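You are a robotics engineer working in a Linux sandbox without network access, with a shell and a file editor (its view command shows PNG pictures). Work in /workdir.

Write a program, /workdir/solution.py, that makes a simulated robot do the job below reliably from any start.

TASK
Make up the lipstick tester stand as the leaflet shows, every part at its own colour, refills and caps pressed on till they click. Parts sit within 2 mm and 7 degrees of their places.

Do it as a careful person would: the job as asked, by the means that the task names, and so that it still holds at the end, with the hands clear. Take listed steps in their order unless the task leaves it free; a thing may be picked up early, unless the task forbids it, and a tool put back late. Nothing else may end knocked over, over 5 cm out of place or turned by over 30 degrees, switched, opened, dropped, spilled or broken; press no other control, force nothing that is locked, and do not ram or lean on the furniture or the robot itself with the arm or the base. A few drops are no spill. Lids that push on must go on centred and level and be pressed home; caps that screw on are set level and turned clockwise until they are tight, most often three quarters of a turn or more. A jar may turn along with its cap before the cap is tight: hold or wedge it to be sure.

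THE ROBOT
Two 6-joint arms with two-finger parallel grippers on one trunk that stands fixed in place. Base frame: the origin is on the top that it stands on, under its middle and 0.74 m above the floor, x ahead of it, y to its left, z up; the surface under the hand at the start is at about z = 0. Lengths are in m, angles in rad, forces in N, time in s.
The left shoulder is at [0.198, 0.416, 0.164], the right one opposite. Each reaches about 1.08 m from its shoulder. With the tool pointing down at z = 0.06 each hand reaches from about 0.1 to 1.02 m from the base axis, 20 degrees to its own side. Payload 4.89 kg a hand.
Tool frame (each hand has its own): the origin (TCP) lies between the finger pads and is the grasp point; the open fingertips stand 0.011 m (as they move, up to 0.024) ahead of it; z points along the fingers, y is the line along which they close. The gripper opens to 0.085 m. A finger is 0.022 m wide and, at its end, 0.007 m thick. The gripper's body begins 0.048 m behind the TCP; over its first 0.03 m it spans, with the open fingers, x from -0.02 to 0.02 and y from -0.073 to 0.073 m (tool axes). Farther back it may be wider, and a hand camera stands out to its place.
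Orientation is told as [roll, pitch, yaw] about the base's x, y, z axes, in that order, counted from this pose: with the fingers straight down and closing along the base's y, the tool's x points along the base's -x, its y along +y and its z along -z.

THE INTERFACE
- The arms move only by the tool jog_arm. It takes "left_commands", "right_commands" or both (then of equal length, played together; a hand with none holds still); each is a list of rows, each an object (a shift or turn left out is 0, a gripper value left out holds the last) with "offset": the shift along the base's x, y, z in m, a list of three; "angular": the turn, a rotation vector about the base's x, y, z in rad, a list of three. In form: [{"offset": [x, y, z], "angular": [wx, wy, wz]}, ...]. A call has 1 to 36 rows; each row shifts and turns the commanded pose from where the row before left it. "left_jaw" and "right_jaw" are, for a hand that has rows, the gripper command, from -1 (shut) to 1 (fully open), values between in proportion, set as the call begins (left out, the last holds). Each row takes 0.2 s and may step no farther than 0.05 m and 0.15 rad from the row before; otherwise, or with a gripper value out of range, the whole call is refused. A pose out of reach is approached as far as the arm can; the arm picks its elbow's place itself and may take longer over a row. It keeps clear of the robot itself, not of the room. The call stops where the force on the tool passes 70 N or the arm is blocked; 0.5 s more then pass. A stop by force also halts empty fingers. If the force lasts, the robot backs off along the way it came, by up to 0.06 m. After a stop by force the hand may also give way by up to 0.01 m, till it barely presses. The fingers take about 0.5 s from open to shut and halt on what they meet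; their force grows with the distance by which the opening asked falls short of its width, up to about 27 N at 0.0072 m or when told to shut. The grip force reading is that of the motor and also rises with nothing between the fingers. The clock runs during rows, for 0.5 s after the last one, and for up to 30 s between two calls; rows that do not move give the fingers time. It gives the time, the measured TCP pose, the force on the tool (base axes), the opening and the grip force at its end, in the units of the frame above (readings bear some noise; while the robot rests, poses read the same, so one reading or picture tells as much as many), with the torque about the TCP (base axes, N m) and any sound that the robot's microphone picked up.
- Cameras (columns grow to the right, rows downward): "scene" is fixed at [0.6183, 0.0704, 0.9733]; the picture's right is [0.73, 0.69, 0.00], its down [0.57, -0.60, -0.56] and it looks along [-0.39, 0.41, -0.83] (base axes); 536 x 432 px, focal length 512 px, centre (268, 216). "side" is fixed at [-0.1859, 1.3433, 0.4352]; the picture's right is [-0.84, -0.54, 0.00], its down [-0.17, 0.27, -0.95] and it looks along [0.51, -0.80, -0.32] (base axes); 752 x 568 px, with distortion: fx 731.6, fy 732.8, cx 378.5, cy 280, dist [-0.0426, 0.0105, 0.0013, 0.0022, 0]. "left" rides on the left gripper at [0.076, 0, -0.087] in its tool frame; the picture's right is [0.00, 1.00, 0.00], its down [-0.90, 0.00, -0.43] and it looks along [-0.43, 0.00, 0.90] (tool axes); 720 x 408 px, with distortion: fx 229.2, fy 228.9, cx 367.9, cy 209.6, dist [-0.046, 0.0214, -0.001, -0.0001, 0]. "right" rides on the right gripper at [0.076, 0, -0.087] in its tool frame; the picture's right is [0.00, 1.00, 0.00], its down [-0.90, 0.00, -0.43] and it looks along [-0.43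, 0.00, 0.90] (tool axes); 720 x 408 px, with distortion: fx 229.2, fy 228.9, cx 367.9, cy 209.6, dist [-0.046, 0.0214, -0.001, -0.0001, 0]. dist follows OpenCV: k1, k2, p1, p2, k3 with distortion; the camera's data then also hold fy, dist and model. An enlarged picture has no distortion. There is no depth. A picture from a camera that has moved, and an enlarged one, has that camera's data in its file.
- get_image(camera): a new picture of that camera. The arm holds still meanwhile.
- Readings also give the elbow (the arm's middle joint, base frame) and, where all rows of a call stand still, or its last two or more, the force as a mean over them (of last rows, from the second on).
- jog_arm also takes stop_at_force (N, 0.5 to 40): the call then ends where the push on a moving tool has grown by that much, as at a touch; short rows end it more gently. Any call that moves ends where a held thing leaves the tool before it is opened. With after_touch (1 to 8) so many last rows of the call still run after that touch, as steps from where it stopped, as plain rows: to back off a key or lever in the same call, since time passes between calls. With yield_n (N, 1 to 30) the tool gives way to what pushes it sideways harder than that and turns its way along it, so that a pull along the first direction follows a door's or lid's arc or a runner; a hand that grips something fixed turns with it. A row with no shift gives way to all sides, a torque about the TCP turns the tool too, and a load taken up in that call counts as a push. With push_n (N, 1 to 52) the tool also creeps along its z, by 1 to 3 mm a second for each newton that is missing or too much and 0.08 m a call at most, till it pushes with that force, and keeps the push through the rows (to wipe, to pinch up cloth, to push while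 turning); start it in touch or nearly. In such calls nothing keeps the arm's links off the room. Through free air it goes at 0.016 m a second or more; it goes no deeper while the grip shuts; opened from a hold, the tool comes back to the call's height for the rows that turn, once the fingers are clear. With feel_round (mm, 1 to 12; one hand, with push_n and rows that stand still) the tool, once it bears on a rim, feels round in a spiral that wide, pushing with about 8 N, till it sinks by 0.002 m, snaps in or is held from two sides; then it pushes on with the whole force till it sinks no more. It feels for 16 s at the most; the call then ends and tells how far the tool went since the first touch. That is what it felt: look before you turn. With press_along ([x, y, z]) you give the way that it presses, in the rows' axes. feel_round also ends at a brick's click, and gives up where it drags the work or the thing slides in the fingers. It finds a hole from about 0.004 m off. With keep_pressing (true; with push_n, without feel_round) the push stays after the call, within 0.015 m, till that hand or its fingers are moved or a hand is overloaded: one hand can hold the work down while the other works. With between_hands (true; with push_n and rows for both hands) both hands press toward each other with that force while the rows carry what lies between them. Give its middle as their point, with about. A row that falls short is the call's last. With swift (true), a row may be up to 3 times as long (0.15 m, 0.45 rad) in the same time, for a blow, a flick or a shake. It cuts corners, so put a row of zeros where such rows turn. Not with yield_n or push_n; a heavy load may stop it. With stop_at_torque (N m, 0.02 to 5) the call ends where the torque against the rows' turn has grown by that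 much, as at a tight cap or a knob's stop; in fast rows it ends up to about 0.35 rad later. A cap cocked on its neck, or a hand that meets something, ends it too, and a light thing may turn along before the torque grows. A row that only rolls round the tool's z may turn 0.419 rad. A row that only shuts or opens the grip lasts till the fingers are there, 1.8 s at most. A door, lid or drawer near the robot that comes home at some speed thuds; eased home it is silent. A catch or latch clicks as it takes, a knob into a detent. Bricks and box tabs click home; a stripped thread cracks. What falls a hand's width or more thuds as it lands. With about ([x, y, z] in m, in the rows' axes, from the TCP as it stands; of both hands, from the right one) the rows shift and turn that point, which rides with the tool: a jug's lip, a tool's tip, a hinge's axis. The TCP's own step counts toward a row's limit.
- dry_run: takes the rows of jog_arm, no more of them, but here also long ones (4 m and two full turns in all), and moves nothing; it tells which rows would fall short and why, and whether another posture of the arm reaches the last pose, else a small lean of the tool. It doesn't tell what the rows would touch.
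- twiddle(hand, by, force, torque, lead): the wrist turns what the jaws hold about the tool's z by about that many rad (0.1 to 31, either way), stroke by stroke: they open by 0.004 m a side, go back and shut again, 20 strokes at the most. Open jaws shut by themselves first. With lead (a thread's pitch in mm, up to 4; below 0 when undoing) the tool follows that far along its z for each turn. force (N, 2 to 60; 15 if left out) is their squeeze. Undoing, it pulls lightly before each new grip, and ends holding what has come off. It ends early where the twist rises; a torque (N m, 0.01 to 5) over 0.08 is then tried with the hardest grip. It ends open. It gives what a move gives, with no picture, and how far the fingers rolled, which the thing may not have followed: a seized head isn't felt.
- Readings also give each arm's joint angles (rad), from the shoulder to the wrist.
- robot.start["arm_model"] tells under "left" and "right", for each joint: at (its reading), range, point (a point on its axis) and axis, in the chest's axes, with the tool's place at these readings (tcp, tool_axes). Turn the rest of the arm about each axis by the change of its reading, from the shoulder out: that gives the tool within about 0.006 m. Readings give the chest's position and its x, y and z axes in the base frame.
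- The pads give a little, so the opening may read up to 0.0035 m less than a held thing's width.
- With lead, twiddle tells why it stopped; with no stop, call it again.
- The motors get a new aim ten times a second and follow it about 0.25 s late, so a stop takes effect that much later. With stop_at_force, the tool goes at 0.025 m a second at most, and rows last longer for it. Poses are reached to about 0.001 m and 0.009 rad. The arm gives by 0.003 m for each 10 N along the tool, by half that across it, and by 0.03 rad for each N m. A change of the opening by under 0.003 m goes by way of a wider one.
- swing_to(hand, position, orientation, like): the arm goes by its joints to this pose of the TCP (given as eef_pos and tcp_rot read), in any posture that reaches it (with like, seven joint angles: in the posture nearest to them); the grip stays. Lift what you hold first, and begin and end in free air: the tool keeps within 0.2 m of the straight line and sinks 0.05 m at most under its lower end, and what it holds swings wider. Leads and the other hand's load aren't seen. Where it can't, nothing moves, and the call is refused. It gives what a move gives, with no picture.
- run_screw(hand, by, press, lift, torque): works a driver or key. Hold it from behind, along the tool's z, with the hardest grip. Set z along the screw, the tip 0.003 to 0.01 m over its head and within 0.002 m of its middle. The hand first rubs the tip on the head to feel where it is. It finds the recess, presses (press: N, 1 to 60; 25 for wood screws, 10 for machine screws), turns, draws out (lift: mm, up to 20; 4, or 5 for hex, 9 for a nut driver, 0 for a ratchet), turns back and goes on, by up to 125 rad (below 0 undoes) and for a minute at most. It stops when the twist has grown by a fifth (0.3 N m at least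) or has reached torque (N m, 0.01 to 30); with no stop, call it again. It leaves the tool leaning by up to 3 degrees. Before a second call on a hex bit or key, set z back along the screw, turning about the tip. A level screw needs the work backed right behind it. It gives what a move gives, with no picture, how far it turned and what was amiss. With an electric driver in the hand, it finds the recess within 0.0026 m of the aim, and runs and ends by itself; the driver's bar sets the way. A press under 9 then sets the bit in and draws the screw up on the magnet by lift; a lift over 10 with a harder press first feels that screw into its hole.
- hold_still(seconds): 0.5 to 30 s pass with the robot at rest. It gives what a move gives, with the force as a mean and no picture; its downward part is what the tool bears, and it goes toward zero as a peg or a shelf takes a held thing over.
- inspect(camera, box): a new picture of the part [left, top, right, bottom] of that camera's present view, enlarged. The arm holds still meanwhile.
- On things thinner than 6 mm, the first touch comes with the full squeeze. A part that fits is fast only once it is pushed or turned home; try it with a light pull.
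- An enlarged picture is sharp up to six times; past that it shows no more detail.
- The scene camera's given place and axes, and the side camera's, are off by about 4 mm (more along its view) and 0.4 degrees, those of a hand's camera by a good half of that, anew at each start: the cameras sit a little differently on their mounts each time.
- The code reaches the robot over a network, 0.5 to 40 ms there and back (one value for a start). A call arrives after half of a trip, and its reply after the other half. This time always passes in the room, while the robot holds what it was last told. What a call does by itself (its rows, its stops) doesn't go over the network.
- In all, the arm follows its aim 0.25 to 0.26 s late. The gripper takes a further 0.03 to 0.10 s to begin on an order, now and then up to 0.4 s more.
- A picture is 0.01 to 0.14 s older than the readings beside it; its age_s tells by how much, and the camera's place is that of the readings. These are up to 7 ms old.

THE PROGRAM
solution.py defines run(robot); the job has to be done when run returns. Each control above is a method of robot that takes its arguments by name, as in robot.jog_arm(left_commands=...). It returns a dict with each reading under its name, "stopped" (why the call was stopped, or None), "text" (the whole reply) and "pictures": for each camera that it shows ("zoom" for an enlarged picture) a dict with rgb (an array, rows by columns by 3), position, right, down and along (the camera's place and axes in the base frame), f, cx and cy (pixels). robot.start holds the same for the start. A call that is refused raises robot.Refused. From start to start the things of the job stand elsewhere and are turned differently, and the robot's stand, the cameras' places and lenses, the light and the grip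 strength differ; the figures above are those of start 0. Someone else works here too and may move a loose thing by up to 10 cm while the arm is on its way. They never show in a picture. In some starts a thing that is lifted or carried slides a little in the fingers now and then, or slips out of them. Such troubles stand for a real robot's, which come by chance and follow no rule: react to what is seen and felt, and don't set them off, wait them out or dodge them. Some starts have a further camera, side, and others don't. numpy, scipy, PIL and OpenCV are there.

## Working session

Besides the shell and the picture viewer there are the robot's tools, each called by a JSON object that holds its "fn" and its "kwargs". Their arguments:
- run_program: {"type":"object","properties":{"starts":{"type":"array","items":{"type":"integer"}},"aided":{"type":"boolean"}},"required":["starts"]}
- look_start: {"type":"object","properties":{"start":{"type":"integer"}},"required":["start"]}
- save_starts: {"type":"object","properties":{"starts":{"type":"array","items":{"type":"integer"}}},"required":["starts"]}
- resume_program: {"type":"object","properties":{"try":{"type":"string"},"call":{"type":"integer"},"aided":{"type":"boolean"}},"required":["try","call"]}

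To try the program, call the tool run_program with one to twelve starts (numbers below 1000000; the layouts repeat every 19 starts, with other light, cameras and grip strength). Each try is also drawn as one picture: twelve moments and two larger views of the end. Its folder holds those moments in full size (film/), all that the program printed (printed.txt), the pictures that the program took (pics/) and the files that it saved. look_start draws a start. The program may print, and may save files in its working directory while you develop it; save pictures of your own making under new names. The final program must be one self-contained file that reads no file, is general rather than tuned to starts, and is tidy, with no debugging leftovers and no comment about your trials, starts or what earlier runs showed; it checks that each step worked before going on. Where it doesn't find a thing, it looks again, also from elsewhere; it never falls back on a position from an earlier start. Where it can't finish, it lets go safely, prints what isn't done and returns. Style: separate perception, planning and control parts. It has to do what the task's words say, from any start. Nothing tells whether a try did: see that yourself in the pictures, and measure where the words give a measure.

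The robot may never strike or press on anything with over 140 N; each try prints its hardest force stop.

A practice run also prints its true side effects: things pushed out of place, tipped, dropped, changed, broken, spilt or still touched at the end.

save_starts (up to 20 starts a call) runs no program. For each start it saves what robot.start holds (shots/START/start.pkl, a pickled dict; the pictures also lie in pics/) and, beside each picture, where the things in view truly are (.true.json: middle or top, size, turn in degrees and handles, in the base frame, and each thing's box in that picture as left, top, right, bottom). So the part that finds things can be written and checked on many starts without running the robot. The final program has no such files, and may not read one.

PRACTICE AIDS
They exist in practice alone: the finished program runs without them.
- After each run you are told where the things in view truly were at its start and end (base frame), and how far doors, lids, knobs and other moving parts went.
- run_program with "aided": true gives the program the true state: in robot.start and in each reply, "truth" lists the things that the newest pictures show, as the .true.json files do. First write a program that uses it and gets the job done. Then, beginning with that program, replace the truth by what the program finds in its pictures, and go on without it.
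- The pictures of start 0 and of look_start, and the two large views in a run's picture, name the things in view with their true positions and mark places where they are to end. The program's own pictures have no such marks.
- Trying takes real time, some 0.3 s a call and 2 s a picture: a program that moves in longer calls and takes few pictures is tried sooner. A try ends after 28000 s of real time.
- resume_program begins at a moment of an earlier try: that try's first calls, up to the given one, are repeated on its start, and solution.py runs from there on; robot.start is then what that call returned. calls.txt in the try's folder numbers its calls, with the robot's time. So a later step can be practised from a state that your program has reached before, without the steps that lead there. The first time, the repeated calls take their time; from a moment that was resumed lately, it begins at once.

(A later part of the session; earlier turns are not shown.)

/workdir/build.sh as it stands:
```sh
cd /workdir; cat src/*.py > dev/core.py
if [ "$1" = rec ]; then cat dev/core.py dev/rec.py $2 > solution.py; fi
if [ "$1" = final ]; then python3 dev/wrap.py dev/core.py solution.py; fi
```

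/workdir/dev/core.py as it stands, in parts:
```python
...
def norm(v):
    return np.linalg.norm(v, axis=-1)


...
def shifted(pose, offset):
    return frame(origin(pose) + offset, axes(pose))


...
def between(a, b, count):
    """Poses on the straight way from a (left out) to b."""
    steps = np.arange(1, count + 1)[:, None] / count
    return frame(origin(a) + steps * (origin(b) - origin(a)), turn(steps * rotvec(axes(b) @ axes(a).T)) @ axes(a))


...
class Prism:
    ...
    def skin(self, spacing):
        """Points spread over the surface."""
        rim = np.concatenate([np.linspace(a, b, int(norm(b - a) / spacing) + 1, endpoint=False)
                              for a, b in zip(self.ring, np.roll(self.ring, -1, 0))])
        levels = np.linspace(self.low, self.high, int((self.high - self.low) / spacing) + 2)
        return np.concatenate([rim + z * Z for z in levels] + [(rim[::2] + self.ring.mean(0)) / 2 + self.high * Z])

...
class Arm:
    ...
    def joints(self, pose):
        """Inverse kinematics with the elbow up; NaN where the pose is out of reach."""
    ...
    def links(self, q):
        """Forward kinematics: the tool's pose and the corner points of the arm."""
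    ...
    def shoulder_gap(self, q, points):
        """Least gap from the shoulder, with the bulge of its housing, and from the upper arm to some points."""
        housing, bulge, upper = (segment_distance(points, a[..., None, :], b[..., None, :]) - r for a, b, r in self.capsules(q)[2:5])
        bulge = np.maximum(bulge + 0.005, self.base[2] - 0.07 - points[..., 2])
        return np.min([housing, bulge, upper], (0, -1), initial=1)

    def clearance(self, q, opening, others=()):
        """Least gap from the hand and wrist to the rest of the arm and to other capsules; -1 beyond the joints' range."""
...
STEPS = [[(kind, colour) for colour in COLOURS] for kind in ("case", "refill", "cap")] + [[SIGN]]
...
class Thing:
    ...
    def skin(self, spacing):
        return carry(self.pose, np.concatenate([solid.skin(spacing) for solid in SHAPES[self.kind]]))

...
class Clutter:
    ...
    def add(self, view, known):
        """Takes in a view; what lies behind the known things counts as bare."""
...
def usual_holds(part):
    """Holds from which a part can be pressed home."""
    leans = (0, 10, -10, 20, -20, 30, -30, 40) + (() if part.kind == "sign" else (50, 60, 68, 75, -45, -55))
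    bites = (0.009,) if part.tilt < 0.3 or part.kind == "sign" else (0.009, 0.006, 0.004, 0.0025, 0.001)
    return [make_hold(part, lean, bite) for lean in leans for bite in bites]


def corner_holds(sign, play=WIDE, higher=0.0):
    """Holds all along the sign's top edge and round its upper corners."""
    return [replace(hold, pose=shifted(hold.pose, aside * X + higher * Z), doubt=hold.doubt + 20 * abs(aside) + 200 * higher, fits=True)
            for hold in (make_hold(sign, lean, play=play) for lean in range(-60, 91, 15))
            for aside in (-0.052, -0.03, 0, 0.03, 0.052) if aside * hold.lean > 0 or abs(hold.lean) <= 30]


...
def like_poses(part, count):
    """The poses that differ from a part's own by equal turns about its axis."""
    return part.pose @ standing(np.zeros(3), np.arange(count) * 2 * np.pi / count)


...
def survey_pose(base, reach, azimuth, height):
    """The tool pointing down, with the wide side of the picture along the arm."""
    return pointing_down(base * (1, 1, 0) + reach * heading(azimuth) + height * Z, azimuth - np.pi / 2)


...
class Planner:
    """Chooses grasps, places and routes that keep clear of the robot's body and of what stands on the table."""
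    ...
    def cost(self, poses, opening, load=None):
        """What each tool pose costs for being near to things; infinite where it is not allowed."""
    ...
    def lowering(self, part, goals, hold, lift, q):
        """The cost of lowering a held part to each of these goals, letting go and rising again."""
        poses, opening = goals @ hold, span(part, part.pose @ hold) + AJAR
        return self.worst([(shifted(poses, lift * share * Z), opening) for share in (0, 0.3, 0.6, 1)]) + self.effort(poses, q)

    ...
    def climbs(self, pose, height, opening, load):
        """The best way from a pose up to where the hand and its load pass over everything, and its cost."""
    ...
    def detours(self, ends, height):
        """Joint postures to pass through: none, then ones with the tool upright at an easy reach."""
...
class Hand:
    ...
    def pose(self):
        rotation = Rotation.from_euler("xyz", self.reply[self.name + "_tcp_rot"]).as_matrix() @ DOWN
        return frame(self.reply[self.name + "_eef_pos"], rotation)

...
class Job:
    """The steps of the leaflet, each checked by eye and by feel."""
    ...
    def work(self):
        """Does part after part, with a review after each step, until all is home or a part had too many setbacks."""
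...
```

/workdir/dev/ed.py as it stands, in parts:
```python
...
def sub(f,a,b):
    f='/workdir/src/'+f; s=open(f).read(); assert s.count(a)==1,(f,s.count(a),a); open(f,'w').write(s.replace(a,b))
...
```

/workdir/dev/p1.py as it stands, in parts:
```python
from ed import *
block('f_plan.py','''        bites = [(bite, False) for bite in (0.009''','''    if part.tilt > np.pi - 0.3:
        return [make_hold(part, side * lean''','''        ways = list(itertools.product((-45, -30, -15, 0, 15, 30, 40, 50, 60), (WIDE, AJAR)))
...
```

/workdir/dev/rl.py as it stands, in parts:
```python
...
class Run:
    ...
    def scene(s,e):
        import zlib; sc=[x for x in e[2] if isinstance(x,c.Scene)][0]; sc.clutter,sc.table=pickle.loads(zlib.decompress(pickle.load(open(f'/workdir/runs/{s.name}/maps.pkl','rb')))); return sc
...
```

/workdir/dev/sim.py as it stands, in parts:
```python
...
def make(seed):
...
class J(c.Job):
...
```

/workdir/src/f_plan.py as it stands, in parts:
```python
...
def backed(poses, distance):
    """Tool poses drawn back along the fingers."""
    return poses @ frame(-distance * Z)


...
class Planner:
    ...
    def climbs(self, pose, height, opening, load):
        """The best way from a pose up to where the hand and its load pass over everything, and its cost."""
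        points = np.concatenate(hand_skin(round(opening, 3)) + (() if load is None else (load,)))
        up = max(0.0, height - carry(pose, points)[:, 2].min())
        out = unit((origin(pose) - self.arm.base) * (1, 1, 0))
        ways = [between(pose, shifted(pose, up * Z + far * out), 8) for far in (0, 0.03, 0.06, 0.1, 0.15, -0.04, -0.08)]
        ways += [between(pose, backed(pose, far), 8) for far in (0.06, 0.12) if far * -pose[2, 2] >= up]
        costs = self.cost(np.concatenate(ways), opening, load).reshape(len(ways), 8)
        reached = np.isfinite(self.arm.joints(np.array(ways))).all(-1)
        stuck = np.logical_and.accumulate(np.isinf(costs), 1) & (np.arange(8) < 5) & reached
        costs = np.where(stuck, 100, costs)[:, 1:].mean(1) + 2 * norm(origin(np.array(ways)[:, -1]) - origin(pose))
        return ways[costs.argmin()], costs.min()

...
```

```bash
cd /workdir && sed -n 331,500p src/h_job.py; cat dev/sim.py
```

```text
            goal = nearest_like(self.scene.seat(*key), self.carried.pose)
            change = np.linalg.inv(pose) @ shifted(goal, (height - SEAT[kind]) * Z) @ np.linalg.inv(self.in_hand)
            if norm(origin(change)) > 0.006 or norm(rotvec(axes(change))) > 0.08:
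                goal = None
            elif height == SAFE_HEIGHT:
                height = MOUTH[kind] + 0.008
            else:
                home = goal @ np.linalg.inv(self.in_hand)
                hand.shift_to(shifted(home, (MOUTH[kind] + 0.003 - SEAT[kind]) * Z), 2 * CREEP, stop_at_force=4)
                return home
        raise Trouble("the part does not line up")

    def press_home(self, home):
        """Lowers the held part into its seat and presses until it is home or clicks; tells whether it did."""
        hand, snaps, felt_round = self.hand, self.held.kind in ("refill", "cap"), self.held.kind == "sign"
        hand.clicked, presses, beyond = False, list(PRESSES), 0.02
        while presses:
            touched = not hand.shift_to(shifted(home, -beyond * Z), CREEP, stop_at_force=presses.pop(0))
            self.check_grip()
            short = origin(hand.pose)[2] - origin(home)[2]
            beyond = max(0.008, 0.01 - short)
            if not touched or hand.clicked and snaps or short < 0.003 and not snaps:
                return touched or hand.clicked
            if short > 0.01:
                if felt_round:
                    return False
                felt_round = True
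                hand.feel_round()
                self.check_grip()
                home = frame(origin(hand.pose) * (1, 1, 0) + origin(home)[2] * Z, axes(home))
                presses = list(PRESSES)
            elif not snaps and len(presses) < len(PRESSES) - 1:
                return True
        return True

    def release(self):
        """Lets go of a part in its seat, and sees that it is home."""
        key, scene = self.held.key, self.scene
        self.let_go(0.05 if key[0] in ("cap", "sign") else SAFE_HEIGHT - SEAT[key[0]] - 0.03)
        view = self.hand.view(np.concatenate([scene.seat(*key).corners, swatch_middles(scene.stand.pose)]))
        scene.stand = see_stand(view, scene, scene.seat(*key)) or scene.stand
        seen = see_seated(key, [view], scene)
        if not is_home(seen, scene) or seen.score < 0.7:
            seen = see_seated(key, self.stand_views(), scene)
        if not is_home(seen, scene) and self.doubts[key, "release"] < 2:
            self.doubts[key, "release"] += 1
            if seen is None:
                self.lost.add(key)
                raise Trouble("the part is not in its seat")
            return scene.note([seen])
        scene.seated.add(key)
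        del scene.loose[key]

    def take(self, key, homeward=True):
        """Finds a part and grips it; tells whether it can go home in this hold."""
        if key in self.lost or key not in self.scene.loose:
            self.search(key)
        self.lost.add(key)
        part, pose, direct = self.approach(key, homeward)
        self.grip(part, pose)
        return direct

    def lift(self, height):
        self.hand.shift_to(shifted(self.hand.aim, height * Z), SLOW)
        self.check_grip()

    def make_room(self, key):
        """Moves the loose neighbour that keeps the fingers from a part; with none, looks closer at the clutter."""
        other = self.planner(key).blocker(self.scene.loose[key], self.hand.q)
        if not other:
            self.scene.carve(self.views_of(self.scene.loose[key], 4, 0.2))
            raise Trouble("there is no way to take the part")
        self.setbacks[key] += 1
        self.take(other.key, homeward=False)
        self.lift(rise(self.held))
        self.set_down()

    def slide_sign(self):
        """Slides the fallen sign toward the table's edge; the last stretch comes only after a fresh look."""
        hand, sign, planner = self.hand, self.scene.loose[SIGN], self.planner(SIGN)
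        path = planner.slide_path(sign, hand.q)
        tools = [] if path is None else planner.dragging(sign, path if len(path) < 11 else path[:-5])
        if len(tools) < 2:
            raise Trouble("there is no way to take the sign")
        self.moves[SIGN] += 1
        hand.set_opening(FULL_OPENING)
        self.go(shifted(tools[0], 0.04 * Z))
        hand.shift_to(shifted(tools[0], -0.008 * Z), SLOW, stop_at_force=3)
        hand.drag(shifted(tools[1:], (origin(hand.aim) - origin(tools[0]))[2] * Z))
        self.scene.loose[SIGN] = replace(sign, pose=path[len(tools) - 1])

    def bring_home(self, key):
        """One attempt: takes a part, and either presses it home or puts it where it can be taken better."""
        try:
            direct = self.take(key)
        except NoHold:
            return self.slide_sign() if key == SIGN else self.make_room(key)
        if self.scene.over_seat(self.held):
            self.press_home(shifted(self.hand.aim, (SEAT[key[0]] - origin(self.held.pose)[2]) * Z))
            return self.release()
        self.lift(rise(self.held))
        if not direct:
            return self.set_down()
        for last_try in (False, True):
            if self.press_home(self.line_up()) or key == SIGN and last_try:
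                return self.release()
            self.lift(MOUTH[key[0]] + 0.02 - origin(self.carried.pose)[2])
        self.set_down()
        self.review()
        raise Trouble("the part does not go in")

    def empty_hand(self):
        """After a trouble: puts down what the fingers still hold."""
        for _ in range(2):
            with contextlib.suppress(*self.faults):
                if self.held:
                    self.set_down()
        if self.held:
            self.hand.shift_to(shifted(self.hand.aim, -self.carried.corners[:, 2].min() * Z), SLOW, stop_at_force=3)
            self.let_go(0.06)

    def stand_back(self):
        """Takes the hand up, clear of everything."""
        with contextlib.suppress(*self.faults):
            if self.scene and not self.views_of(self.scene.stand, 1, 0.24):
                self.lift(0.05)

    def work(self):
        """Does part after part, with a review after each step, until all is home or a part had too many setbacks."""
        self.park_idle_arm()
        self.first_survey()
        step = "case"
        while step:
            key = next_part(self.scene, self.hand.arm.base, self.setbacks)
            if self.setbacks[key] + self.moves[key] // 2 >= MOST_SETBACKS:
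                return
            try:
                if key and key[0] == step:
                    self.bring_home(key)
                elif self.review():
                    step = key and key[0]
            except self.faults:
                self.setbacks[key] += 1
                self.empty_hand()


def run(robot):
    job = Job(robot)
    try:
        job.work()
    except job.faults as fault:
        print("Stopped:", fault)
    job.stand_back()
    seated = job.scene.seated if job.scene else set()
    undone = [f"{colour} {kind}".strip() for step in STEPS for kind, colour in step if (kind, colour) not in seated]
    print("Not done: " + ", ".join(undone) if undone else "The tester stand is made up.")
"""Planner test on made-up layouts with perfect perception: sim.py FROM TO"""
from rl import *
import copy, time, types
from dataclasses import replace
L=pickle.load(open('/workdir/dev/layouts.pkl','rb'))
def make(seed):
    g=np.random.default_rng(seed); k=int(g.choice(list(L)+[1,5,1,5])); sc,arm,others=L[k]; sc=copy.deepcopy(sc)
    off=c.TABLE_GRID.point(sc.edge_row,0)[1]-0.98; b=arm.base
    keep={key:p for key,p in sc.loose.items() if key==c.SIGN or (key[0]=='refill' and p.middle[2]>0.036 and p.tilt<0.2 and sc.rack.contains(c.origin(p.pose),0.0))}
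    sc.loose=keep
    d=lambda A,B:np.linalg.norm(A[:,None,:2]-B[None,:,:2],axis=2).min()
    fixed=np.concatenate([sc.rack.skin(0.01),sc.holder.skin(0.01)])
    free=lambda P,m:not (cv2.dilate(sc.clutter,c.disc(m))[c.footprint(P)]>0).any() and sc.table[c.footprint(P)].mean()>0.5
    while True:
        st=c.Thing('stand','',c.standing((g.uniform(.12,.33),g.uniform(.50,.71)+off,0),g.uniform(-np.pi,np.pi)),1.0); S=st.skin(0.008)
        if d(S,b[None])>0.115 and d(S,np.zeros((1,3)))>0.1 and d(S,fixed)>0.03: break
    sc.stand=st
    for kind,(x0,x1,y0,y1) in (('cap',(.2,.5,.6,.935)),('case',(.04,.53,.45,.935)),('refill',(.04,.38,.17,.56))):
        for col in c.COLOURS:
            if (kind,col) in sc.loose: continue
            for _ in range(9999):
                p=np.array([g.uniform(x0,x1),g.uniform(y0,y1)+off,0]); yaw=g.uniform(-np.pi,np.pi)
                t=c.Thing(kind,col,c.standing(p,yaw),0.9); lying=kind=='refill' and g.random()<0.12
                if lying:
                    ax=np.sin(c.FLAT_REFILL)*c.heading(yaw)+np.cos(c.FLAT_REFILL)*c.Z; t=replace(t,pose=c.along(p-0.03*ax,ax)); t=replace(t,pose=c.shifted(t.pose,-t.corners[:,2].min()*c.Z))
                P=np.array([*t.ends,t.middle])
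                if d(P,b[None])<0.102 or d(P,b[None]*(1,-1,1))<0.102 or d(P,np.zeros((1,3)))<0.1 or st.contains(p,0.038) or d(P,S)<0.038 or d(P,fixed)<0.028 or sc.rack.contains(p,0.02) or not free(t.corners,0.02): continue
                if all(d(P,np.array([*o.ends,o.middle]))>0.042 for o in sc.loose.values() if o.kind!='sign'): break
            sc.loose[t.key]=t
    return k,sc,arm,others
class H:
    def __init__(s,arm,job): s.arm,s.job,s.opening,s.clicked,s.balked=arm,job,0.085,False,False; s.aim=c.survey_pose(arm.base,0.4,0.3,0.3); s.worst=1
    pose=property(lambda s:s.aim); q=property(lambda s:s.arm.joints(s.aim))
    def check(s,P):
        g=s.arm.clearance(np.nan_to_num(s.arm.joints(P),nan=9.),s.opening,s.job.others).min()
        if g<-0.002: s.job.log.append('SELF %.3f %s'%(g,sys._getframe(2).f_code.co_name))
    def travel(s,legs): s.check(np.concatenate(legs)); s.aim=legs[-1][-1]; return True
    def shift_to(s,goal,step,**o):
        f=sys._getframe(1).f_code.co_name
        if f=='press_home': goal=c.shifted(goal,0.02*c.Z); s.clicked=True
        if f=='set_down' and step==c.CREEP: goal=c.shifted(goal,0.018*c.Z)
        s.check(c.between(s.aim,goal,4)); s.aim=goal; return f!='press_home'
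    def set_opening(s,o): s.opening=o or s.job.closing
    def view(s,p=None): return types.SimpleNamespace(tool=s.aim)
c.see_loose=lambda part,*a:replace(part,score=0.9); c.see_gripped=lambda part,v:part; c.see_held=lambda part,v:part; c.by_its_end=lambda p,v:p
c.see_stand=lambda v,sc,h=None:replace(sc.stand); c.see_seated=lambda key,v,sc:replace(sc.seat(*key),score=0.9); c.fit_edges=lambda t,*a,**k:t
c.locate_stand=lambda v,sc:sc.stand if v else None; c.Scene.carve=lambda s,v:None
class J(c.Job):
    def __init__(s,sc,arm,others):
        s.hand=H(arm,s); s.faults=(c.Trouble,); s.scene,s.others,s.held,s.in_hand=sc,others,None,None; s.log=[]; s.costs=[]
        s.lost,s.setbacks,s.doubts,s.moves=set(),c.Counter(),c.Counter(),c.Counter()
    def park_idle_arm(s): pass
    def first_survey(s): pass
    def search(s,key): s.lost.discard(key)
    def grip(s,part,pose):
        s.closing=c.span(part,pose); c.Job.grip(s,part,pose)
    def set_down(s): s.log.append('down %s'%'-'.join(s.held.key)); c.Job.set_down(s)
    def bring_home(s,key):
        try: c.Job.bring_home(s,key)
        except c.Trouble as t: s.log.append('%s: %s'%('-'.join(key),t)); raise
    def review(s):
        try: return c.Job.review(s)
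        except (c.Trouble,RecursionError) as t: s.log.append('review: %s'%t); raise c.Trouble()
if __name__=='__main__':
    for seed in range(int(sys.argv[1]),int(sys.argv[2])):
        t=time.time(); k,sc,arm,others=make(seed); j=J(sc,arm,others); j.work()
        print(seed,'L%d'%k,'OK' if len(sc.seated)==13 else 'FAIL %d'%len(sc.seated),'%.0fs'%(time.time()-t),dict(c.Counter(j.log)) or '',flush=True)
```

```bash
cd /workdir && sh build.sh && cd dev && export OMP_NUM_THREADS=1 && (python3 sim.py 296 297 & python3 sim.py 223 224; wait) | cut -c1-400; cat simdraw.py; python3 simdraw.py 296 223
```

```text
223 L1 FAIL 7 8s {'refill-red: there is no free way': 5, 'down refill-red': 10, 'SELF -0.017 let_go': 5, 'SELF -0.012 try_to_go': 4}
296 L14 FAIL 12 37s {'sign-: there is no way to take the sign': 9}
from sim import *
ims=[]
for seed in map(int,sys.argv[1].split(',')):
    k,sc,arm,others=make(seed)
    if len(sys.argv)>2:
        for step in c.STEPS[:int(sys.argv[2])]:
            for key in step: sc.seated.add(key); del sc.loose[key]
    S=900; im=np.full((420,420,3),40,np.uint8); b=arm.base
    px=lambda P:np.int32(np.stack([210-S*(P[...,1]-b[1]),330-S*(P[...,0]-b[0])],-1))
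    cv2.circle(im,(210,330),int(0.092*S),(120,120,120),-1)
    col={'red':(0,0,255),'orange':(0,140,255),'pink':(200,150,255),'purple':(200,0,160),'':(255,255,255)}
    for t in sc.things():
        cv2.polylines(im,[cv2.convexHull(px(t.corners))],True,col[t.colour],2 if t.kind in('case','stand') else 1)
    for cl in sc.colours: cv2.circle(im,tuple(px(sc.seat('case',cl).middle).tolist()),4,col[cl],-1)
    cv2.putText(im,str(seed),(5,20),0,0.6,(255,255,255),1); ims.append(im)
    print(seed,[(t.key,round(np.linalg.norm((t.middle-b)[:2]),3),round(np.degrees(t.tilt))) for t in sc.loose.values() if np.linalg.norm((t.middle-b)[:2])<0.15], np.round([np.linalg.norm((sc.seat('case',cl).middle-b)[:2]) for cl in sc.colours],3))
while len(ims)%3: ims.append(0*ims[0])
cv2.imwrite('/workdir/v/a.png',np.vstack([np.hstack(ims[i:i+3]) for i in range(0,len(ims),3)]))
296 [] [0.192 0.213 0.241 0.273]
```

```bash
cd /workdir/dev && export OMP_NUM_THREADS=1 && python3 simdraw.py 296,223
```

```text
296 [(('refill', 'orange'), np.float64(0.148), 0)] [0.192 0.213 0.241 0.273]
223 [(('cap', 'pink'), np.float64(0.145), 0), (('case', 'orange'), np.float64(0.128), 0)] [0.228 0.274 0.32  0.366]
```

View /workdir/v/a.png

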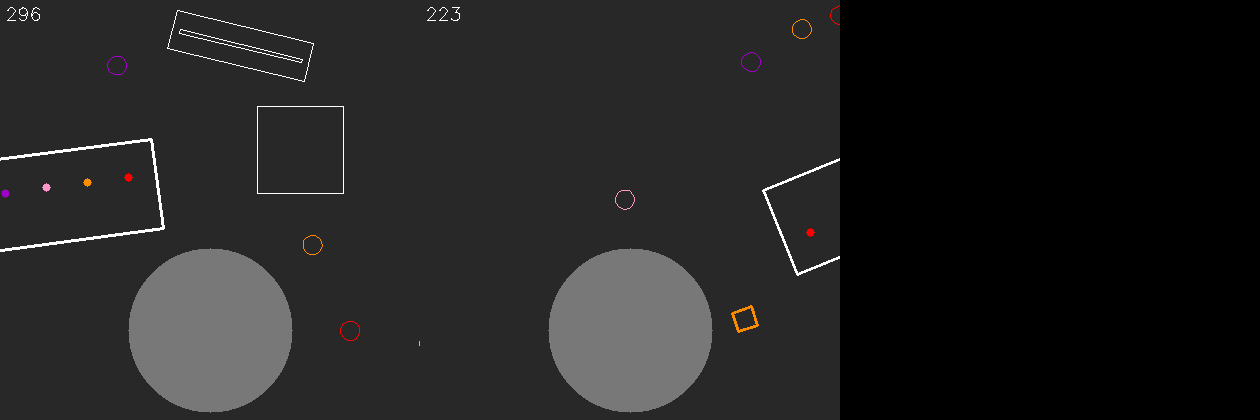

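```bash
cd /workdir/dev && export OMP_NUM_THREADS=1 && cat > w9.py <<'E'
from sim import *
k,sc,arm,others=make(296)
for step in c.STEPS[:3]:
    for key in step: sc.seated.add(key); del sc.loose[key]
sign=sc.loose[c.SIGN]; pl=c.Planner(arm,others,sc,c.SIGN); q=arm.joints(c.survey_pose(arm.base,0.4,0.3,0.3))
seat=sc.seat(*c.SIGN); print('seat r',np.linalg.norm((seat.corners-arm.base)[:,:2],axis=1).min(), np.linalg.norm((seat.middle-arm.base)[:2]))
for h in c.usual_holds(sign)+c.corner_holds(sign):
    goals=c.like_poses(seat,2); P=goals@h.pose; Q=np.nan_to_num(arm.joints(P))
    low=pl.lowering(sign,goals,h.pose,c.SAFE_HEIGHT-0.012,q); g=arm.shoulder_gap(Q,seat.skin(0.015))
    if np.isfinite(low).any(): print(h.lean,round(h.pose[0,3],3),np.round(low,1),np.round(g,3))
print('---')
k,sc,arm,others=make(223)
p=sc.loose['refill','red']; print(p.middle-arm.base,np.degrees(p.tilt), sc.rack.middle-arm.base, arm.base)
j=J(sc,arm,others)
o=c.Job.set_down
def sd(s):
    print('set_down from',np.round(s.held.middle,3),'tool',np.round(s.hand.aim[:3,2],2),np.round(s.hand.aim[:3,1],2))
    o(s); print('  ->',np.round(s.scene.loose['refill','red'].middle,3),round(np.degrees(s.scene.loose['refill','red'].tilt)))
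c.Job.set_down=sd
j.work(); print(j.log[:12])
E
python3 w9.py | head -70
```

```text
seat r 0.14625407048632522 0.19006524385550588
20 0.005 [4.2 inf] [-0.    -0.004]
30 0.008 [3.5 inf] [-0.    0.11]
40 0.01 [3.7 inf] [-0.     0.042]
0 0.052 [ 5. inf] [-0.001 -0.002]
15 0.004 [8.4 inf] [-0.    -0.002]
15 0.034 [3.3 inf] [-0.    -0.005]
15 0.056 [3.7 inf] [-0.    0.11]
30 -0.022 [6.4 inf] [-0.    -0.005]
30 0.008 [3.5 inf] [-0.    0.11]
30 0.038 [3.5 inf] [-0.     0.023]
30 0.06 [3.9 inf] [-0.    0.07]
45 0.041 [3.7 inf] [-0.     0.088]
45 0.063 [4.1 inf] [-0.     0.096]
60 0.043 [6.9 inf] [0.    0.102]
60 0.065 [5.1 inf] [0.    0.107]
75 0.045 [20.1  inf] [0.    0.108]
75 0.067 [7.1 inf] [0.    0.112]
90 0.067 [12.8  inf] [0.    0.113]
---
[-0.0134 -0.7086 -0.1324] 0.0 [ 0.1614 -0.6417 -0.1499] [0.06   0.4199 0.1639]
set_down from [ 0.047 -0.289  0.032] tool [-0.77 -0.4  -0.5 ] [-0.46  0.89  0.  ]
set_down from [ 0.047 -0.289  0.032] tool [-0.77 -0.4  -0.5 ] [-0.46  0.89  0.  ]
set_down from [ 0.047 -0.289  0.032] tool [-0.77 -0.4  -0.5 ] [-0.46  0.89 -0.  ]
set_down from [ 0.047 -0.289  0.032] tool [-0.77 -0.4  -0.5 ] [-0.46  0.89 -0.  ]
set_down from [ 0.047 -0.289  0.032] tool [-0.77 -0.4  -0.5 ] [-0.46  0.89  0.  ]
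set_down from [ 0.047 -0.289  0.032] tool [-0.77 -0.4  -0.5 ] [-0.46  0.89  0.  ]
set_down from [ 0.047 -0.289  0.032] tool [-0.77 -0.4  -0.5 ] [-0.46  0.89  0.  ]
set_down from [ 0.047 -0.289  0.032] tool [-0.77 -0.4  -0.5 ] [-0.46  0.89  0.  ]
set_down from [ 0.047 -0.289  0.032] tool [-0.77 -0.4  -0.5 ] [-0.46  0.89  0.  ]
set_down from [ 0.047 -0.289  0.032] tool [-0.77 -0.4  -0.5 ] [-0.46  0.89  0.  ]
['refill-red: there is no free way', 'down refill-red', 'down refill-red', 'SELF -0.017 let_go', 'SELF -0.012 try_to_go', 'refill-red: there is no free way', 'down refill-red', 'down refill-red', 'SELF -0.017 let_go', 'SELF -0.012 try_to_go', 'refill-red: there is no free way', 'down refill-red']
```

```bash
cd /workdir/dev && export OMP_NUM_THREADS=1 && cp -r ../src ../src_v3 && cat >> w9.py <<'E'
E
cat > w10.py <<'E'
from sim import *
k,sc,arm,others=make(223)
j=J(sc,arm,others)
o=c.Planner.route
n=[0]
def route(s,start,goal,opening,load=None):
    r=o(s,start,goal,opening,load)
    if r is None and n[0]<2:
        n[0]+=1
        print('start',np.round(start[:3,3],3),'goal',np.round(goal[:3,3],3),np.round(goal[:3,2],2),'cost',s.cost(np.array([start,goal]),opening,load))
        for h in (0.13,0.18,0.24,0.3):
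            (up,f),(dn,l)=(s.climbs(p,h,opening,load) for p in (start,goal)); print(h,f,l,np.round(up[-1][:3,3],3))
            if np.isfinite(f+l):
                ends=arm.joints(np.array([up[-1],dn[-1]]))
                for stops in s.detours(ends,h):
                    Q=np.concatenate([np.linspace(a,b,int(abs(b-a).max()/0.05)+2)[1:] for a,b in zip(stops,stops[1:])])
                    cc=s.cost(arm.links(Q)['pose'],opening,load); print('   ',len(cc),np.flatnonzero(np.isinf(cc))[[0,-1]], np.round(arm.clearance(Q,opening,others).min(),3))
    return r
c.Planner.route=route
j.work()
E
python3 w10.py | head -50
```

```text
start [ 0.058 -0.283  0.057] goal [0.182 0.221 0.16 ] [-0.86 -0.11 -0.5 ] cost [1.8552 0.    ]
0.13 inf 0.030000000000000027 [ 0.058 -0.283  0.175]
0.18 inf 0.13 [ 0.058 -0.283  0.225]
0.24 inf 0.25 [ 0.058 -0.283  0.285]
0.3 inf 0.37 [ 0.058 -0.283  0.345]
start [ 0.058 -0.283  0.057] goal [0.299 0.009 0.085] [-0.61 -0.61 -0.5 ] cost [1.8552 0.    ]
0.13 inf 0.18000000000000005 [ 0.058 -0.283  0.175]
0.18 inf 0.28 [ 0.058 -0.283  0.225]
0.24 inf 0.4 [ 0.058 -0.283  0.285]
0.3 inf 0.52 [ 0.058 -0.283  0.345]
```

```bash
cd /workdir/dev && export OMP_NUM_THREADS=1 && python3 - <<'E'
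from ed import *
sub('f_plan.py' if False else '/workdir/src/f_plan.py', '''        ways += [between(pose, backed(pose, far), 8) for far in (0.06, 0.12) if far * -pose[2, 2] >= up]
''','''        ways += [between(pose, shifted(backed(pose, far), max(up + far * pose[2, 2], 0) * Z), 8) for far in (0.06, 0.12, 0.2)]
''')
E
grep -n "backed(pose, far)" ../src/f_plan.py; cat ed.py; cd .. && sh build.sh && cd dev && python3 sim.py 223 224
```

```text
440:        ways += [between(pose, backed(pose, far), 8) for far in (0.06, 0.12) if far * -pose[2, 2] >= up]
import re
def sub(f,a,b):
    f='/workdir/src/'+f; s=open(f).read(); assert s.count(a)==1,(f,s.count(a),a); open(f,'w').write(s.replace(a,b))
def block(f,start,end,new):
    """Replaces from the text `start` up to (not including) the text `end` (None: end of file)."""
    f='/workdir/src/'+f; s=open(f).read(); assert s.count(start)==1,(f,s.count(start),start); i=s.index(start); j=len(s) if end is None else s.index(end,i+1)
    open(f,'w').write(s[:i]+new+s[j:])
223 L1 FAIL 7 8s {'refill-red: there is no free way': 5, 'down refill-red': 10, 'SELF -0.017 let_go': 5, 'SELF -0.012 try_to_go': 4}Traceback (most recent call last):
  File "<stdin>", line 2, in <module>
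  File "/workdir/dev/ed.py", line 3, in sub
    f='/workdir/src/'+f; s=open(f).read(); assert s.count(a)==1,(f,s.count(a),a); open(f,'w').write(s.replace(a,b))
                           ~~~~^^^
FileNotFoundError: [Errno 2] No such file or directory: '/workdir/src//workdir/src/f_plan.py'
```

```bash
cd /workdir/dev && export OMP_NUM_THREADS=1 && python3 - <<'E'
from ed import *
sub('f_plan.py', '''        ways += [between(pose, backed(pose, far), 8) for far in (0.06, 0.12) if far * -pose[2, 2] >= up]
''','''        ways += [between(pose, shifted(backed(pose, far), max(up + far * pose[2, 2], 0) * Z), 8) for far in (0.06, 0.12, 0.2)]
''')
E
cd .. && sh build.sh && cd dev && python3 sim.py 223 224
```

```text
223 L1 OK 7s 
```

```bash
cd /workdir/dev && export OMP_NUM_THREADS=1 && (timeout 560 python3 sim.py 300 345 > s1.txt & timeout 560 python3 sim.py 345 390 > s2.txt; wait); cat s1.txt s2.txt | grep -c OK; cat s1.txt s2.txt | grep -E "FAIL|SELF|:.*:.*:" | cut -c1-260
```

```text
90
```

```bash
cd /workdir && cat dev/s1.txt dev/s2.txt | wc -l && cat dev/s1.txt dev/s2.txt | grep -v "OK [0-9]*s $" | cut -c1-160 | head -30; diff -r src src_v3; python3 dev/lint.py
```

```text
90
303 L3 OK 9s {'down refill-pink': 1}
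310 L16 OK 9s {'down refill-red': 1}
312 L12 OK 10s {'down refill-pink': 1}
321 L2 OK 9s {'down refill-red': 1}
328 L0 OK 9s {'down refill-orange': 1}
338 L6 OK 11s {'down refill-pink': 1}
339 L12 OK 12s {'down refill-orange': 1}
350 L1 OK 11s {'down refill-orange': 1}
352 L0 OK 13s {'down refill-purple': 1}
361 L10 OK 9s {'down refill-orange': 1}
364 L6 OK 11s {'down refill-pink': 1}
369 L11 OK 10s {'down refill-pink': 1}
376 L2 OK 10s {'down refill-pink': 1}
379 L9 OK 12s {'down refill-purple': 1}
380 L6 OK 10s {'down refill-pink': 1}
383 L0 OK 9s {'down refill-purple': 1}
384 L16 OK 10s {'down refill-purple': 1}
diff -r src/f_plan.py src_v3/f_plan.py
440c440
<         ways += [between(pose, shifted(backed(pose, far), max(up + far * pose[2, 2], 0) * Z), 8) for far in (0.06, 0.12, 0.2)]
---
>         ways += [between(pose, backed(pose, far), 8) for far in (0.06, 0.12) if far * -pose[2, 2] >= up]
unused top ['run']
16 long lines; max 146
```

```bash
cd /workdir && cat src/c_see.py
```

```text
# ======================================================================================
# Perception
# ======================================================================================

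# The colour that the table has in a balanced picture.
WOOD = np.exp([0.17, 0.0, -0.29])


def ramp(x, start, end):
    """0 up to the start, 1 from the end on, and even between them."""
    return np.clip((x - start) / (end - start), 0, 1)


def band(x, low, high, soft):
    """1 between two limits and 0 beyond them, with soft flanks."""
    return ramp(x, low - soft, low + soft) * ramp(x, high + soft, high - soft)


class Camera:
    """The hand camera: its seat on the tool and its colour balance, both learnt from its pictures."""

    def __init__(self, picture, tool):
        self.told = self.offset = given_axes(picture).T @ (picture["position"] - origin(tool))
        self.mount, self.twist = axes(tool).T @ given_axes(picture), np.zeros(3)
        self.gain = np.ones(3, np.float32) / 120

    def balance(self, views):
        """Scales the channels so that the wooden table gets one fixed colour."""
        pixels = np.concatenate([v.rgb[:v.rgb.shape[0] // 2:3, ::3].reshape(-1, 3) for v in views]) + 1.0
        warmth = np.log(pixels[:, 0] / pixels[:, 2])
        wood = (warmth > 0.2) & (pixels.sum(1) > 150)
        for _ in range(3):
            wood = (abs(warmth - np.median(warmth[wood])) < 0.12) & (pixels.sum(1) > 150)
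        self.gain = np.float32(WOOD / np.median(pixels[wood] / pixels[wood, 1:2], 0) / np.median(pixels[wood, 1]))


def given_axes(picture):
    u, _, v = np.linalg.svd(np.array([picture["right"], picture["down"], picture["along"]]).T)
    return u @ v


class View:
    """A picture of the hand camera, free of distortion, with soft maps of what each pixel shows."""

    def __init__(self, picture, tool, opening, camera, arm=()):
        self.tool, self.opening, self.camera, self.arm, self.given = tool, opening, camera, arm, given_axes(picture)
        self.lens = np.array([[picture["f"], 0, picture["cx"]], [0, picture.get("fy", picture["f"]), picture["cy"]], [0, 0, 1]])
        self.rgb, self.maps, self.found = np.ascontiguousarray(picture["rgb"]), {}, {}
        if "dist" in picture:
            self.rgb = cv2.undistort(self.rgb, self.lens, np.array(picture["dist"], float))
        self.size = np.array(self.rgb.shape[1::-1])

    @property
    def eye(self):
        return origin(self.tool) + self.given @ self.camera.offset

    @property
    def matrix(self):
        """Takes a point, counted from the eye, to homogeneous pixels."""
        return self.lens @ (self.given @ cv2.Rodrigues(self.camera.twist)[0]).T

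    def project(self, points):
        p = (points - self.eye) @ self.matrix.T
        return p[..., :2] / np.maximum(p[..., 2:], 1e-3)

    def scale(self, point):
        """Pixels per metre at a point."""
        return self.lens[0, 0] / max((point - self.eye) @ self.matrix[2], 1e-3)

    def faces(self, points):
        return ((points - self.eye) @ self.matrix[2]).min() > 0.01

    def rays(self, pixels):
        return unit(np.c_[pixels, np.ones(len(pixels))] @ np.linalg.inv(self.matrix).T)

    def on_level(self, pixels, height):
        rays = self.rays(pixels)
        return self.eye + rays * ((height - self.eye[2]) / np.minimum(rays[:, 2], -1e-3))[:, None]

    def sample(self, name, points):
        """A map's values at points of the room; 0 outside the picture."""
        pixels = self.project(points)
        return ndimage.map_coordinates(self.bytes(name), [pixels[..., 1], pixels[..., 0]], np.float32, order=1) / 255

    def behind_hand(self, points):
        to_tool = np.linalg.inv(self.tool)
        eye, points = carry(to_tool, self.eye[None])[0], carry(to_tool, points)
        return np.any([solid.hides(eye, points, 0.001) for solid in hand_solids(self.opening)[1:]], 0)

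    def unhidden(self, points, others, margin):
        """Which points are in the picture, with neither the hand nor one of some things before them."""
        hidden = np.any([self.behind_hand(points)] + [other.hides(self.eye, points, margin) for other in others], 0)
        return ~hidden & (abs(self.project(points) - self.size / 2) < self.size / 2 - 4).all(1)

    def shows(self, point):
        """Whether a point is in the picture, with neither the hand nor the arm before it."""
        sight = np.linspace(self.eye, point, 20)
        return ((point - self.eye) @ self.matrix[2] > 0.05 and self.sample("open", point[None])[0] > 0.5
                and all(segment_distance(sight, a, b).min() > 0.75 * radius for a, b, radius in self.arm))

    def balanced(self):
        return cv2.GaussianBlur(np.float32(self.rgb), (0, 0), 0.6) * self.camera.gain

    def bytes(self, name):
        if not self.maps:
            self.maps = {name: np.uint8(255 * np.clip(values, 0, 1) + 0.5) for name, values in self.make_maps()}
        return self.maps[name]

    def __getitem__(self, name):
        return self.bytes(name) * np.float32(1 / 255)

    def make_maps(self):
        """For each pixel: how clear of the hand it is, how light, and how like each paint."""
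        mask = np.ones(self.rgb.shape[:2], np.float32)
        for solid in hand_solids(self.opening):
            corners = carry(self.tool, solid.points)
            if self.faces(corners):
                cv2.fillConvexPoly(mask, cv2.convexHull(np.int32(self.project(corners))), 0)
        r, g, b = cv2.split(self.balanced())
        total = r + g + b + 0.1
        hue, strength, light = np.degrees(np.arctan2(b - g, r - g)), np.hypot(b - g, r - g) / total, total / 3
        tint = strength - 0.1 * ramp(hue, 6, 10) * ramp(strength, 0.2, 0.3)
        colours = {
            "red": band(hue, -14, 7, 2) * ramp(strength, 0.17, 0.26),
            "orange": band(hue, -38, -15, 2) * ramp(strength, 0.16, 0.22),
            "pink": band(hue, -2, 26, 3) * band(tint, 0.09, 0.27, 0.025),
            "purple": band(hue, 27, 80, 3) * ramp(strength, 0.06, 0.11)}
        yield from colours.items()
        yield "any", np.max(list(colours.values()), 0)
        yield "open", mask
        yield "light", light / 2
        yield "gold", band(hue, -75, -40, 2) * ramp(strength, 0.15, 0.19)
        yield "table", band(hue, -68, -42, 3) * band(strength, 0.075, 0.15, 0.012) * ramp(light, 0.25, 0.35)
        yield "grey", ramp(strength, 0.085, 0.06)
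        yield "pale", ramp(strength, 0.08, 0.06) * ramp(light, 0.5, 0.7)
        yield "brown", band(hue, -44, -12, 3) * band(strength, 0.055, 0.18, 0.015) * ramp(light, 0.75, 0.6)

    def without(self, outlines):
        """A copy in which the pixels within some outlines in the room tell nothing."""
        view, mask = copy.copy(self), np.ones_like(self.bytes("open"))
        for points in filter(self.faces, outlines):
            cv2.fillConvexPoly(mask, cv2.convexHull(np.int32(self.project(points))), 0)
        view.maps = {name: values if name == "light" else values * mask for name, values in self.maps.items()}
        return view

    def patches(self, colour):
        """The middle pixels of the patches of one colour."""
        if colour not in self.found:
            zoom = max(1, round(self.lens[0, 0] / 230))
            mask = cv2.morphologyEx(np.uint8(self[colour] > 0.5), cv2.MORPH_CLOSE, np.ones((2 * zoom - 1,) * 2, np.uint8))
            mask = cv2.morphologyEx(mask, cv2.MORPH_OPEN, np.ones((3, 3), np.uint8))
            _, _, stats, middles = cv2.connectedComponentsWithStats(mask)
            self.found[colour] = middles[1:][stats[1:, 4] >= 12 * zoom ** 2]
        return self.found[colour]


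class Window:
    """The part of a view round one thing, in which its shape is drawn and held against the picture."""

    def __init__(self, view, thing, margin=0.008):
        self.view, self.scale = view, view.scale(thing.middle)
        pixels = view.project(thing.corners)
        low = np.clip(pixels.min(0) - margin * self.scale, 0, view.size - 2).astype(int)
        high = np.clip(pixels.max(0) + margin * self.scale, low + 2, view.size).astype(int)
        self.step = max(1.0, np.sqrt(np.prod(high - low)) / 45)
        count = np.maximum((high - low) / self.step, 1).astype(int)
        xs, ys = (a + (np.arange(n) + 0.5) * (b - a) / n - 0.5 for a, b, n in zip(low, high, count))
        self.pixels = np.stack(np.meshgrid(xs, ys), -1).reshape(-1, 2)

        def cut(name):
            part = np.float32(view.bytes(name)[low[1]:high[1], low[0]:high[0]]) / 255
            return cv2.resize(part, count.tolist(), interpolation=cv2.INTER_AREA).ravel()
        self.table, self.open = cut("table"), cut("open")
        self.seen = {s.side: cut(thing.colour if s.side == "colour" else s.side) for s in SHAPES[thing.kind] if s.side != "clear"}
        self.weight = np.sqrt(np.clip(sum(self.seen.values()) + self.table, 0.2 * self.open, 1))

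    def outside(self, points):
        """Signed distance of each pixel from the outline of a convex solid, in pixels."""
        hull = cv2.convexHull(np.float32(self.view.project(points)))[:, 0]
        sides = np.roll(hull, -1, 0) - hull
        normals = unit(np.stack([sides[:, 1], -sides[:, 0]], -1))
        return (self.pixels @ normals.T - dot(hull, normals)).max(1)

    def draw(self, kind, pose, blur):
        """How much of each pixel each paint covers."""
        solids = [(carry(pose, solid.points), solid.side) for solid in SHAPES[kind]]
        solids.sort(key=lambda solid: -abs((solid[0].mean(0) - self.view.eye) @ pose[:3, 2]))
        cover = {paint: 0.0 for _, paint in solids}
        for points, paint in solids:
            inside = np.clip(0.5 - self.outside(points) / (1.5 * self.step + blur * self.scale), 0, 1)
            cover = {p: c * (1 - inside) + inside * (p == paint) for p, c in cover.items()}
        return cover

    def mismatch(self, kind, pose, blur):
        cover = self.draw(kind, pose, blur)
        terms = [self.weight * (cover[paint] - seen) * (0.6 if paint == "gold" else 1) for paint, seen in self.seen.items()]
        return np.concatenate(terms + [0.4 * self.table * cover.get("clear", 0)])

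    def likeness(self, thing, whole=True):
        """About 1 where the picture shows just this thing (or its painted end) at this pose, else 0 or less."""
        cover = self.draw(thing.kind, thing.pose, 0)
        seen = dict(self.seen, clear=1 - np.maximum(self.table, sum(self.seen.values())))
        end = SHAPES[thing.kind][-1]
        filled = {paint: (c * seen[paint]).sum() / ((c * np.maximum(self.open, seen[paint])).sum() + 3) for paint, c in cover.items()}
        rim = band(self.outside(carry(thing.pose, end.points)) / self.scale, 0.0015, 0.005, 0.0005)
        spill = (rim * seen[end.side]).sum() / (rim.sum() + 3)
        return (0.3 * filled[end.side] + 0.7 * min(filled.values()) if whole else filled[end.side]) - spill

    def table_round(self, thing):
        """The share of bare table in the band round the thing's outline."""
        rim = self.outside(thing.corners) > 0.002 * self.scale
        return (rim * self.table).sum() / (rim.sum() + 3)


def nudged(thing, change):
    """The thing's pose after a shift and a turn about its middle (six numbers)."""
    spin = cv2.Rodrigues(change[3:])[0]
    return frame(thing.middle + change[:3] + spin @ (origin(thing.pose) - thing.middle), spin @ axes(thing.pose))


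def freedoms(thing, names):
    """Moves of about a millimetre: along x, y and z, round the upright (w), the two tilts (t) and the spin (s)."""
    arm = 0.07 if thing.kind in ("sign", "stand", "rack") else 0.025
    moves = {"x": [np.r_[X, 0 * X]], "y": [np.r_[Y, 0 * X]], "z": [np.r_[Z, 0 * X]],
             "w": [np.r_[0 * X, Z / arm]], "t": [np.r_[0 * X, thing.pose[:3, k] / arm] for k in (0, 1)],
             "s": [np.r_[0 * X, thing.pose[:3, 2] / (arm / 2)]]}
    return 0.001 * np.array([move for name in names for move in moves[name]])


def fit_shape(thing, views, free, blurs=(0.004, 0.002, 0.001, 0.0, 0.0)):
    """Moves a thing until its drawn shape covers what the views show; also scores the match."""
    windows = [Window(view, thing) for view in views]
    for blur in blurs:
        moves = freedoms(thing, free) if isinstance(free, str) else free
        errors = np.array([np.concatenate([w.mismatch(thing.kind, nudged(thing, move), blur) for w in windows])
                           for move in [0 * moves[0], *(0.3 * moves)]])
        slope = (errors[1:] - errors[0]) / 0.3
        normal = slope @ slope.T
        damping = (0.01 * np.trace(normal) / len(moves) + 1e-6) * np.eye(len(moves))
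        step = -np.linalg.solve(normal + damping, slope @ errors[0])
        thing = replace(thing, pose=nudged(thing, np.clip(1.3 * step, -4, 4) @ moves))
    scores = sorted((w.likeness(thing) for w in windows), reverse=True)
    return replace(thing, score=float(np.mean(scores[:max(2, len(scores) - 2)])))


def colour_spots(views, colour):
    """Points in the room at which patches of one colour from several views meet, each with those views."""
    owner = np.concatenate([np.full(len(v.patches(colour)), k) for k, v in enumerate(views)])
    rays = np.concatenate([v.rays(v.patches(colour)) for v in views])
    eyes = np.array([v.eye for v in views])[owner]
    a, b = np.triu_indices(len(rays), 1)
    cross = np.cross(rays[a], rays[b])
    reach = dot(np.cross(eyes[b] - eyes[a], rays[b]), cross) / np.maximum(dot(cross, cross), 1e-9)
    points = eyes[a] + reach[:, None] * rays[a]
    apart = abs(dot(eyes[b] - eyes[a], unit(cross)))
    good = (norm(cross) > 0.2) & (apart < 0.007) & (reach > 0.08) & (abs(points[:, 2] - 0.05) < 0.055)
    points, pairs = points[good], np.c_[a, b][good]
    votes = np.clip(1.5 - norm(np.cross(points[:, None] - eyes, rays)) / 0.007, 0, 1)
    unused, spots = np.ones(len(rays), bool), []
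    while unused[pairs].all(1).any():
        best = np.argmax((votes @ unused) * unused[pairs].all(1))
        used = np.union1d(np.flatnonzero((votes[best] > 0.3) & unused), pairs[best])
        across = np.eye(3) - rays[used, :, None] * rays[used, None, :]
        point = np.linalg.solve(across.sum(0), np.einsum("nij,nj->i", across, eyes[used]))
        spots.append((point, sorted({views[k] for k in owner[used]}, key=lambda v: norm(v.eye - point))))
        unused[used] = False
    return spots


def best_views(views, point, count=5):
    """The nearest views that have a free sight of a point."""
    return sorted((v for v in views if v.shows(point)), key=lambda v: -v.scale(point))[:count]


def swatch_middles(pose):
    return carry(pose, np.array([(slot_x(k), SWATCH_Y, STAND_TOP) for k in range(4)]))


def stand_likeness(poses, views, colours=None):
    """How well the views show the stand, with its row of swatches on a dark top, at each of these poses."""
    inner = np.array([square(0.008, 0.004, slot_x(k), SWATCH_Y) + STAND_TOP * Z for k in range(4)])
    gaps = np.array([(slot_x(k - 0.5), SWATCH_Y, STAND_TOP) for k in range(5)])
    top = np.array([(x, y, STAND_TOP) for x in np.linspace(-0.09, 0.09, 5) for y in (-0.01, 0.015, 0.044)])
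    scores = []
    for view in views:
        swatches = np.mean([view.sample(colours[k] if colours else "any", carry(poses, inner[k])).mean(-1) for k in range(4)], 0)
        wrong = view.sample("any", carry(poses, gaps)).mean(-1) + view.sample("table", carry(poses, top)).mean(-1)
        scores.append(swatches - wrong)
    return np.sort(scores, 0)[-4:].mean(0)


def stand_guesses(views, colours=None):
    """Poses of the stand at which two patches of colour in one view would be its swatches."""
    for view in views:
        marks = [(colour, point) for colour in COLOURS for point in view.on_level(view.patches(colour), STAND_TOP)]
        for (colour, a), (other, b) in itertools.permutations(marks, 2):
            steps = int(round(norm(b - a) / PITCH))
            if colour != other and 1 <= steps <= 3 and abs(norm(b - a) - steps * PITCH) < 0.004:
                for first in range(4 - steps):
                    if not colours or (colours[first], colours[first + steps]) == (colour, other):
                        yield standing(a, bearing(b - a)) @ frame((-slot_x(first), -SWATCH_Y, -STAND_TOP))


def find_stand(views):
    """The stand, and the colours of its swatches from one end to the other."""
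    poses = np.array(list(stand_guesses(views)))
    if not len(poses):
        return None, None
    scores = stand_likeness(poses, views)
    stand = Thing("stand", "", poses[scores.argmax()], scores.max())
    shares = np.array([sum(v.sample(colour, swatch_middles(stand.pose)) for v in views) for colour in COLOURS])
    order = max(itertools.permutations(range(4)), key=lambda p: shares[p, range(4)].sum())
    return (stand if stand.score > 0.35 else None), [COLOURS[k] for k in order]


class Grid:
    """Square cells over a part of the table."""

    def __init__(self, low, high, cell):
        self.low, self.cell = np.array(low[:2], float), cell
        self.shape = tuple(int(n) for n in np.ceil((np.array(high[:2]) - self.low) / cell))[::-1]

    def cells(self, points):
        return (points[..., :2] - self.low) / self.cell

    def point(self, row, column):
        return np.r_[self.low + self.cell * np.array([column, row]), 0]

    def warp(self, view, image, height):
        """A view's map as it lies on the level plane at this height."""
        plane = view.matrix @ np.c_[self.cell * X, self.cell * Y, np.r_[self.low, height] - view.eye]
        warped = cv2.warpPerspective(image, plane, self.shape[::-1], flags=cv2.INTER_LINEAR | cv2.WARP_INVERSE_MAP)
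        depth = plane[2, 0] * np.arange(self.shape[1]) + plane[2, 1] * np.arange(self.shape[0])[:, None] + plane[2, 2]
        return warped * (depth > 0.03)


TABLE_GRID = Grid((-0.25, -0.6), (0.85, 1.2), 0.003)


def find_sign(views):
    """The header sign: a pale upright plate in a brown holder."""
    brown = np.sort([TABLE_GRID.warp(v, v["brown"], 0.012) for v in views], 0)[-3:].mean(0)
    smooth = cv2.GaussianBlur(np.float32(brown), (0, 0), 7)
    peaks = np.argwhere((smooth == ndimage.maximum_filter(smooth, 25)) & (smooth > 0.1))
    plate = np.array([(x, 0, z) for x in np.linspace(-0.064, 0.064, 5) for z in (0.03, 0.06, 0.092)])
    ledge = np.array([(x, y, 0.012) for x in np.linspace(-0.068, 0.068, 5) for y in (-0.012, 0.012)])
    signs = []
    for peak in sorted(peaks, key=lambda p: -smooth[tuple(p)])[:6]:
        centre = TABLE_GRID.point(*peak)
        near = best_views(views, centre + 0.05 * Z, 6)
        if len(near) < 2:
            continue
        yaw, far, aside = combinations(np.radians(np.arange(0, 180, 4)), np.linspace(-0.05, 0.05, 11),
                                       np.linspace(-0.016, 0.016, 9))
        feet = centre + SIGN_FOOT * Z + far[:, None] * heading(yaw) + aside[:, None] * heading(yaw + np.pi / 2)
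        poses = standing(feet, yaw)
        plates = carry(poses, plate)
        pale = np.mean([(v.sample("pale", plates) - v.sample("table", plates)).mean(1) for v in near], 0)
        held = np.mean([v.sample("brown", carry(poses, ledge)).mean(1) for v in near], 0)
        best = np.argmax(pale + 2 * held)
        sign = fit_shape(Thing("sign", "", poses[best]), near, "xyw")
        signs.append(replace(sign, score=min(sign.score, 2 * held[best])))
    return max((sign for sign in signs if sign.score > 0.15), key=lambda sign: sign.score, default=None)
```

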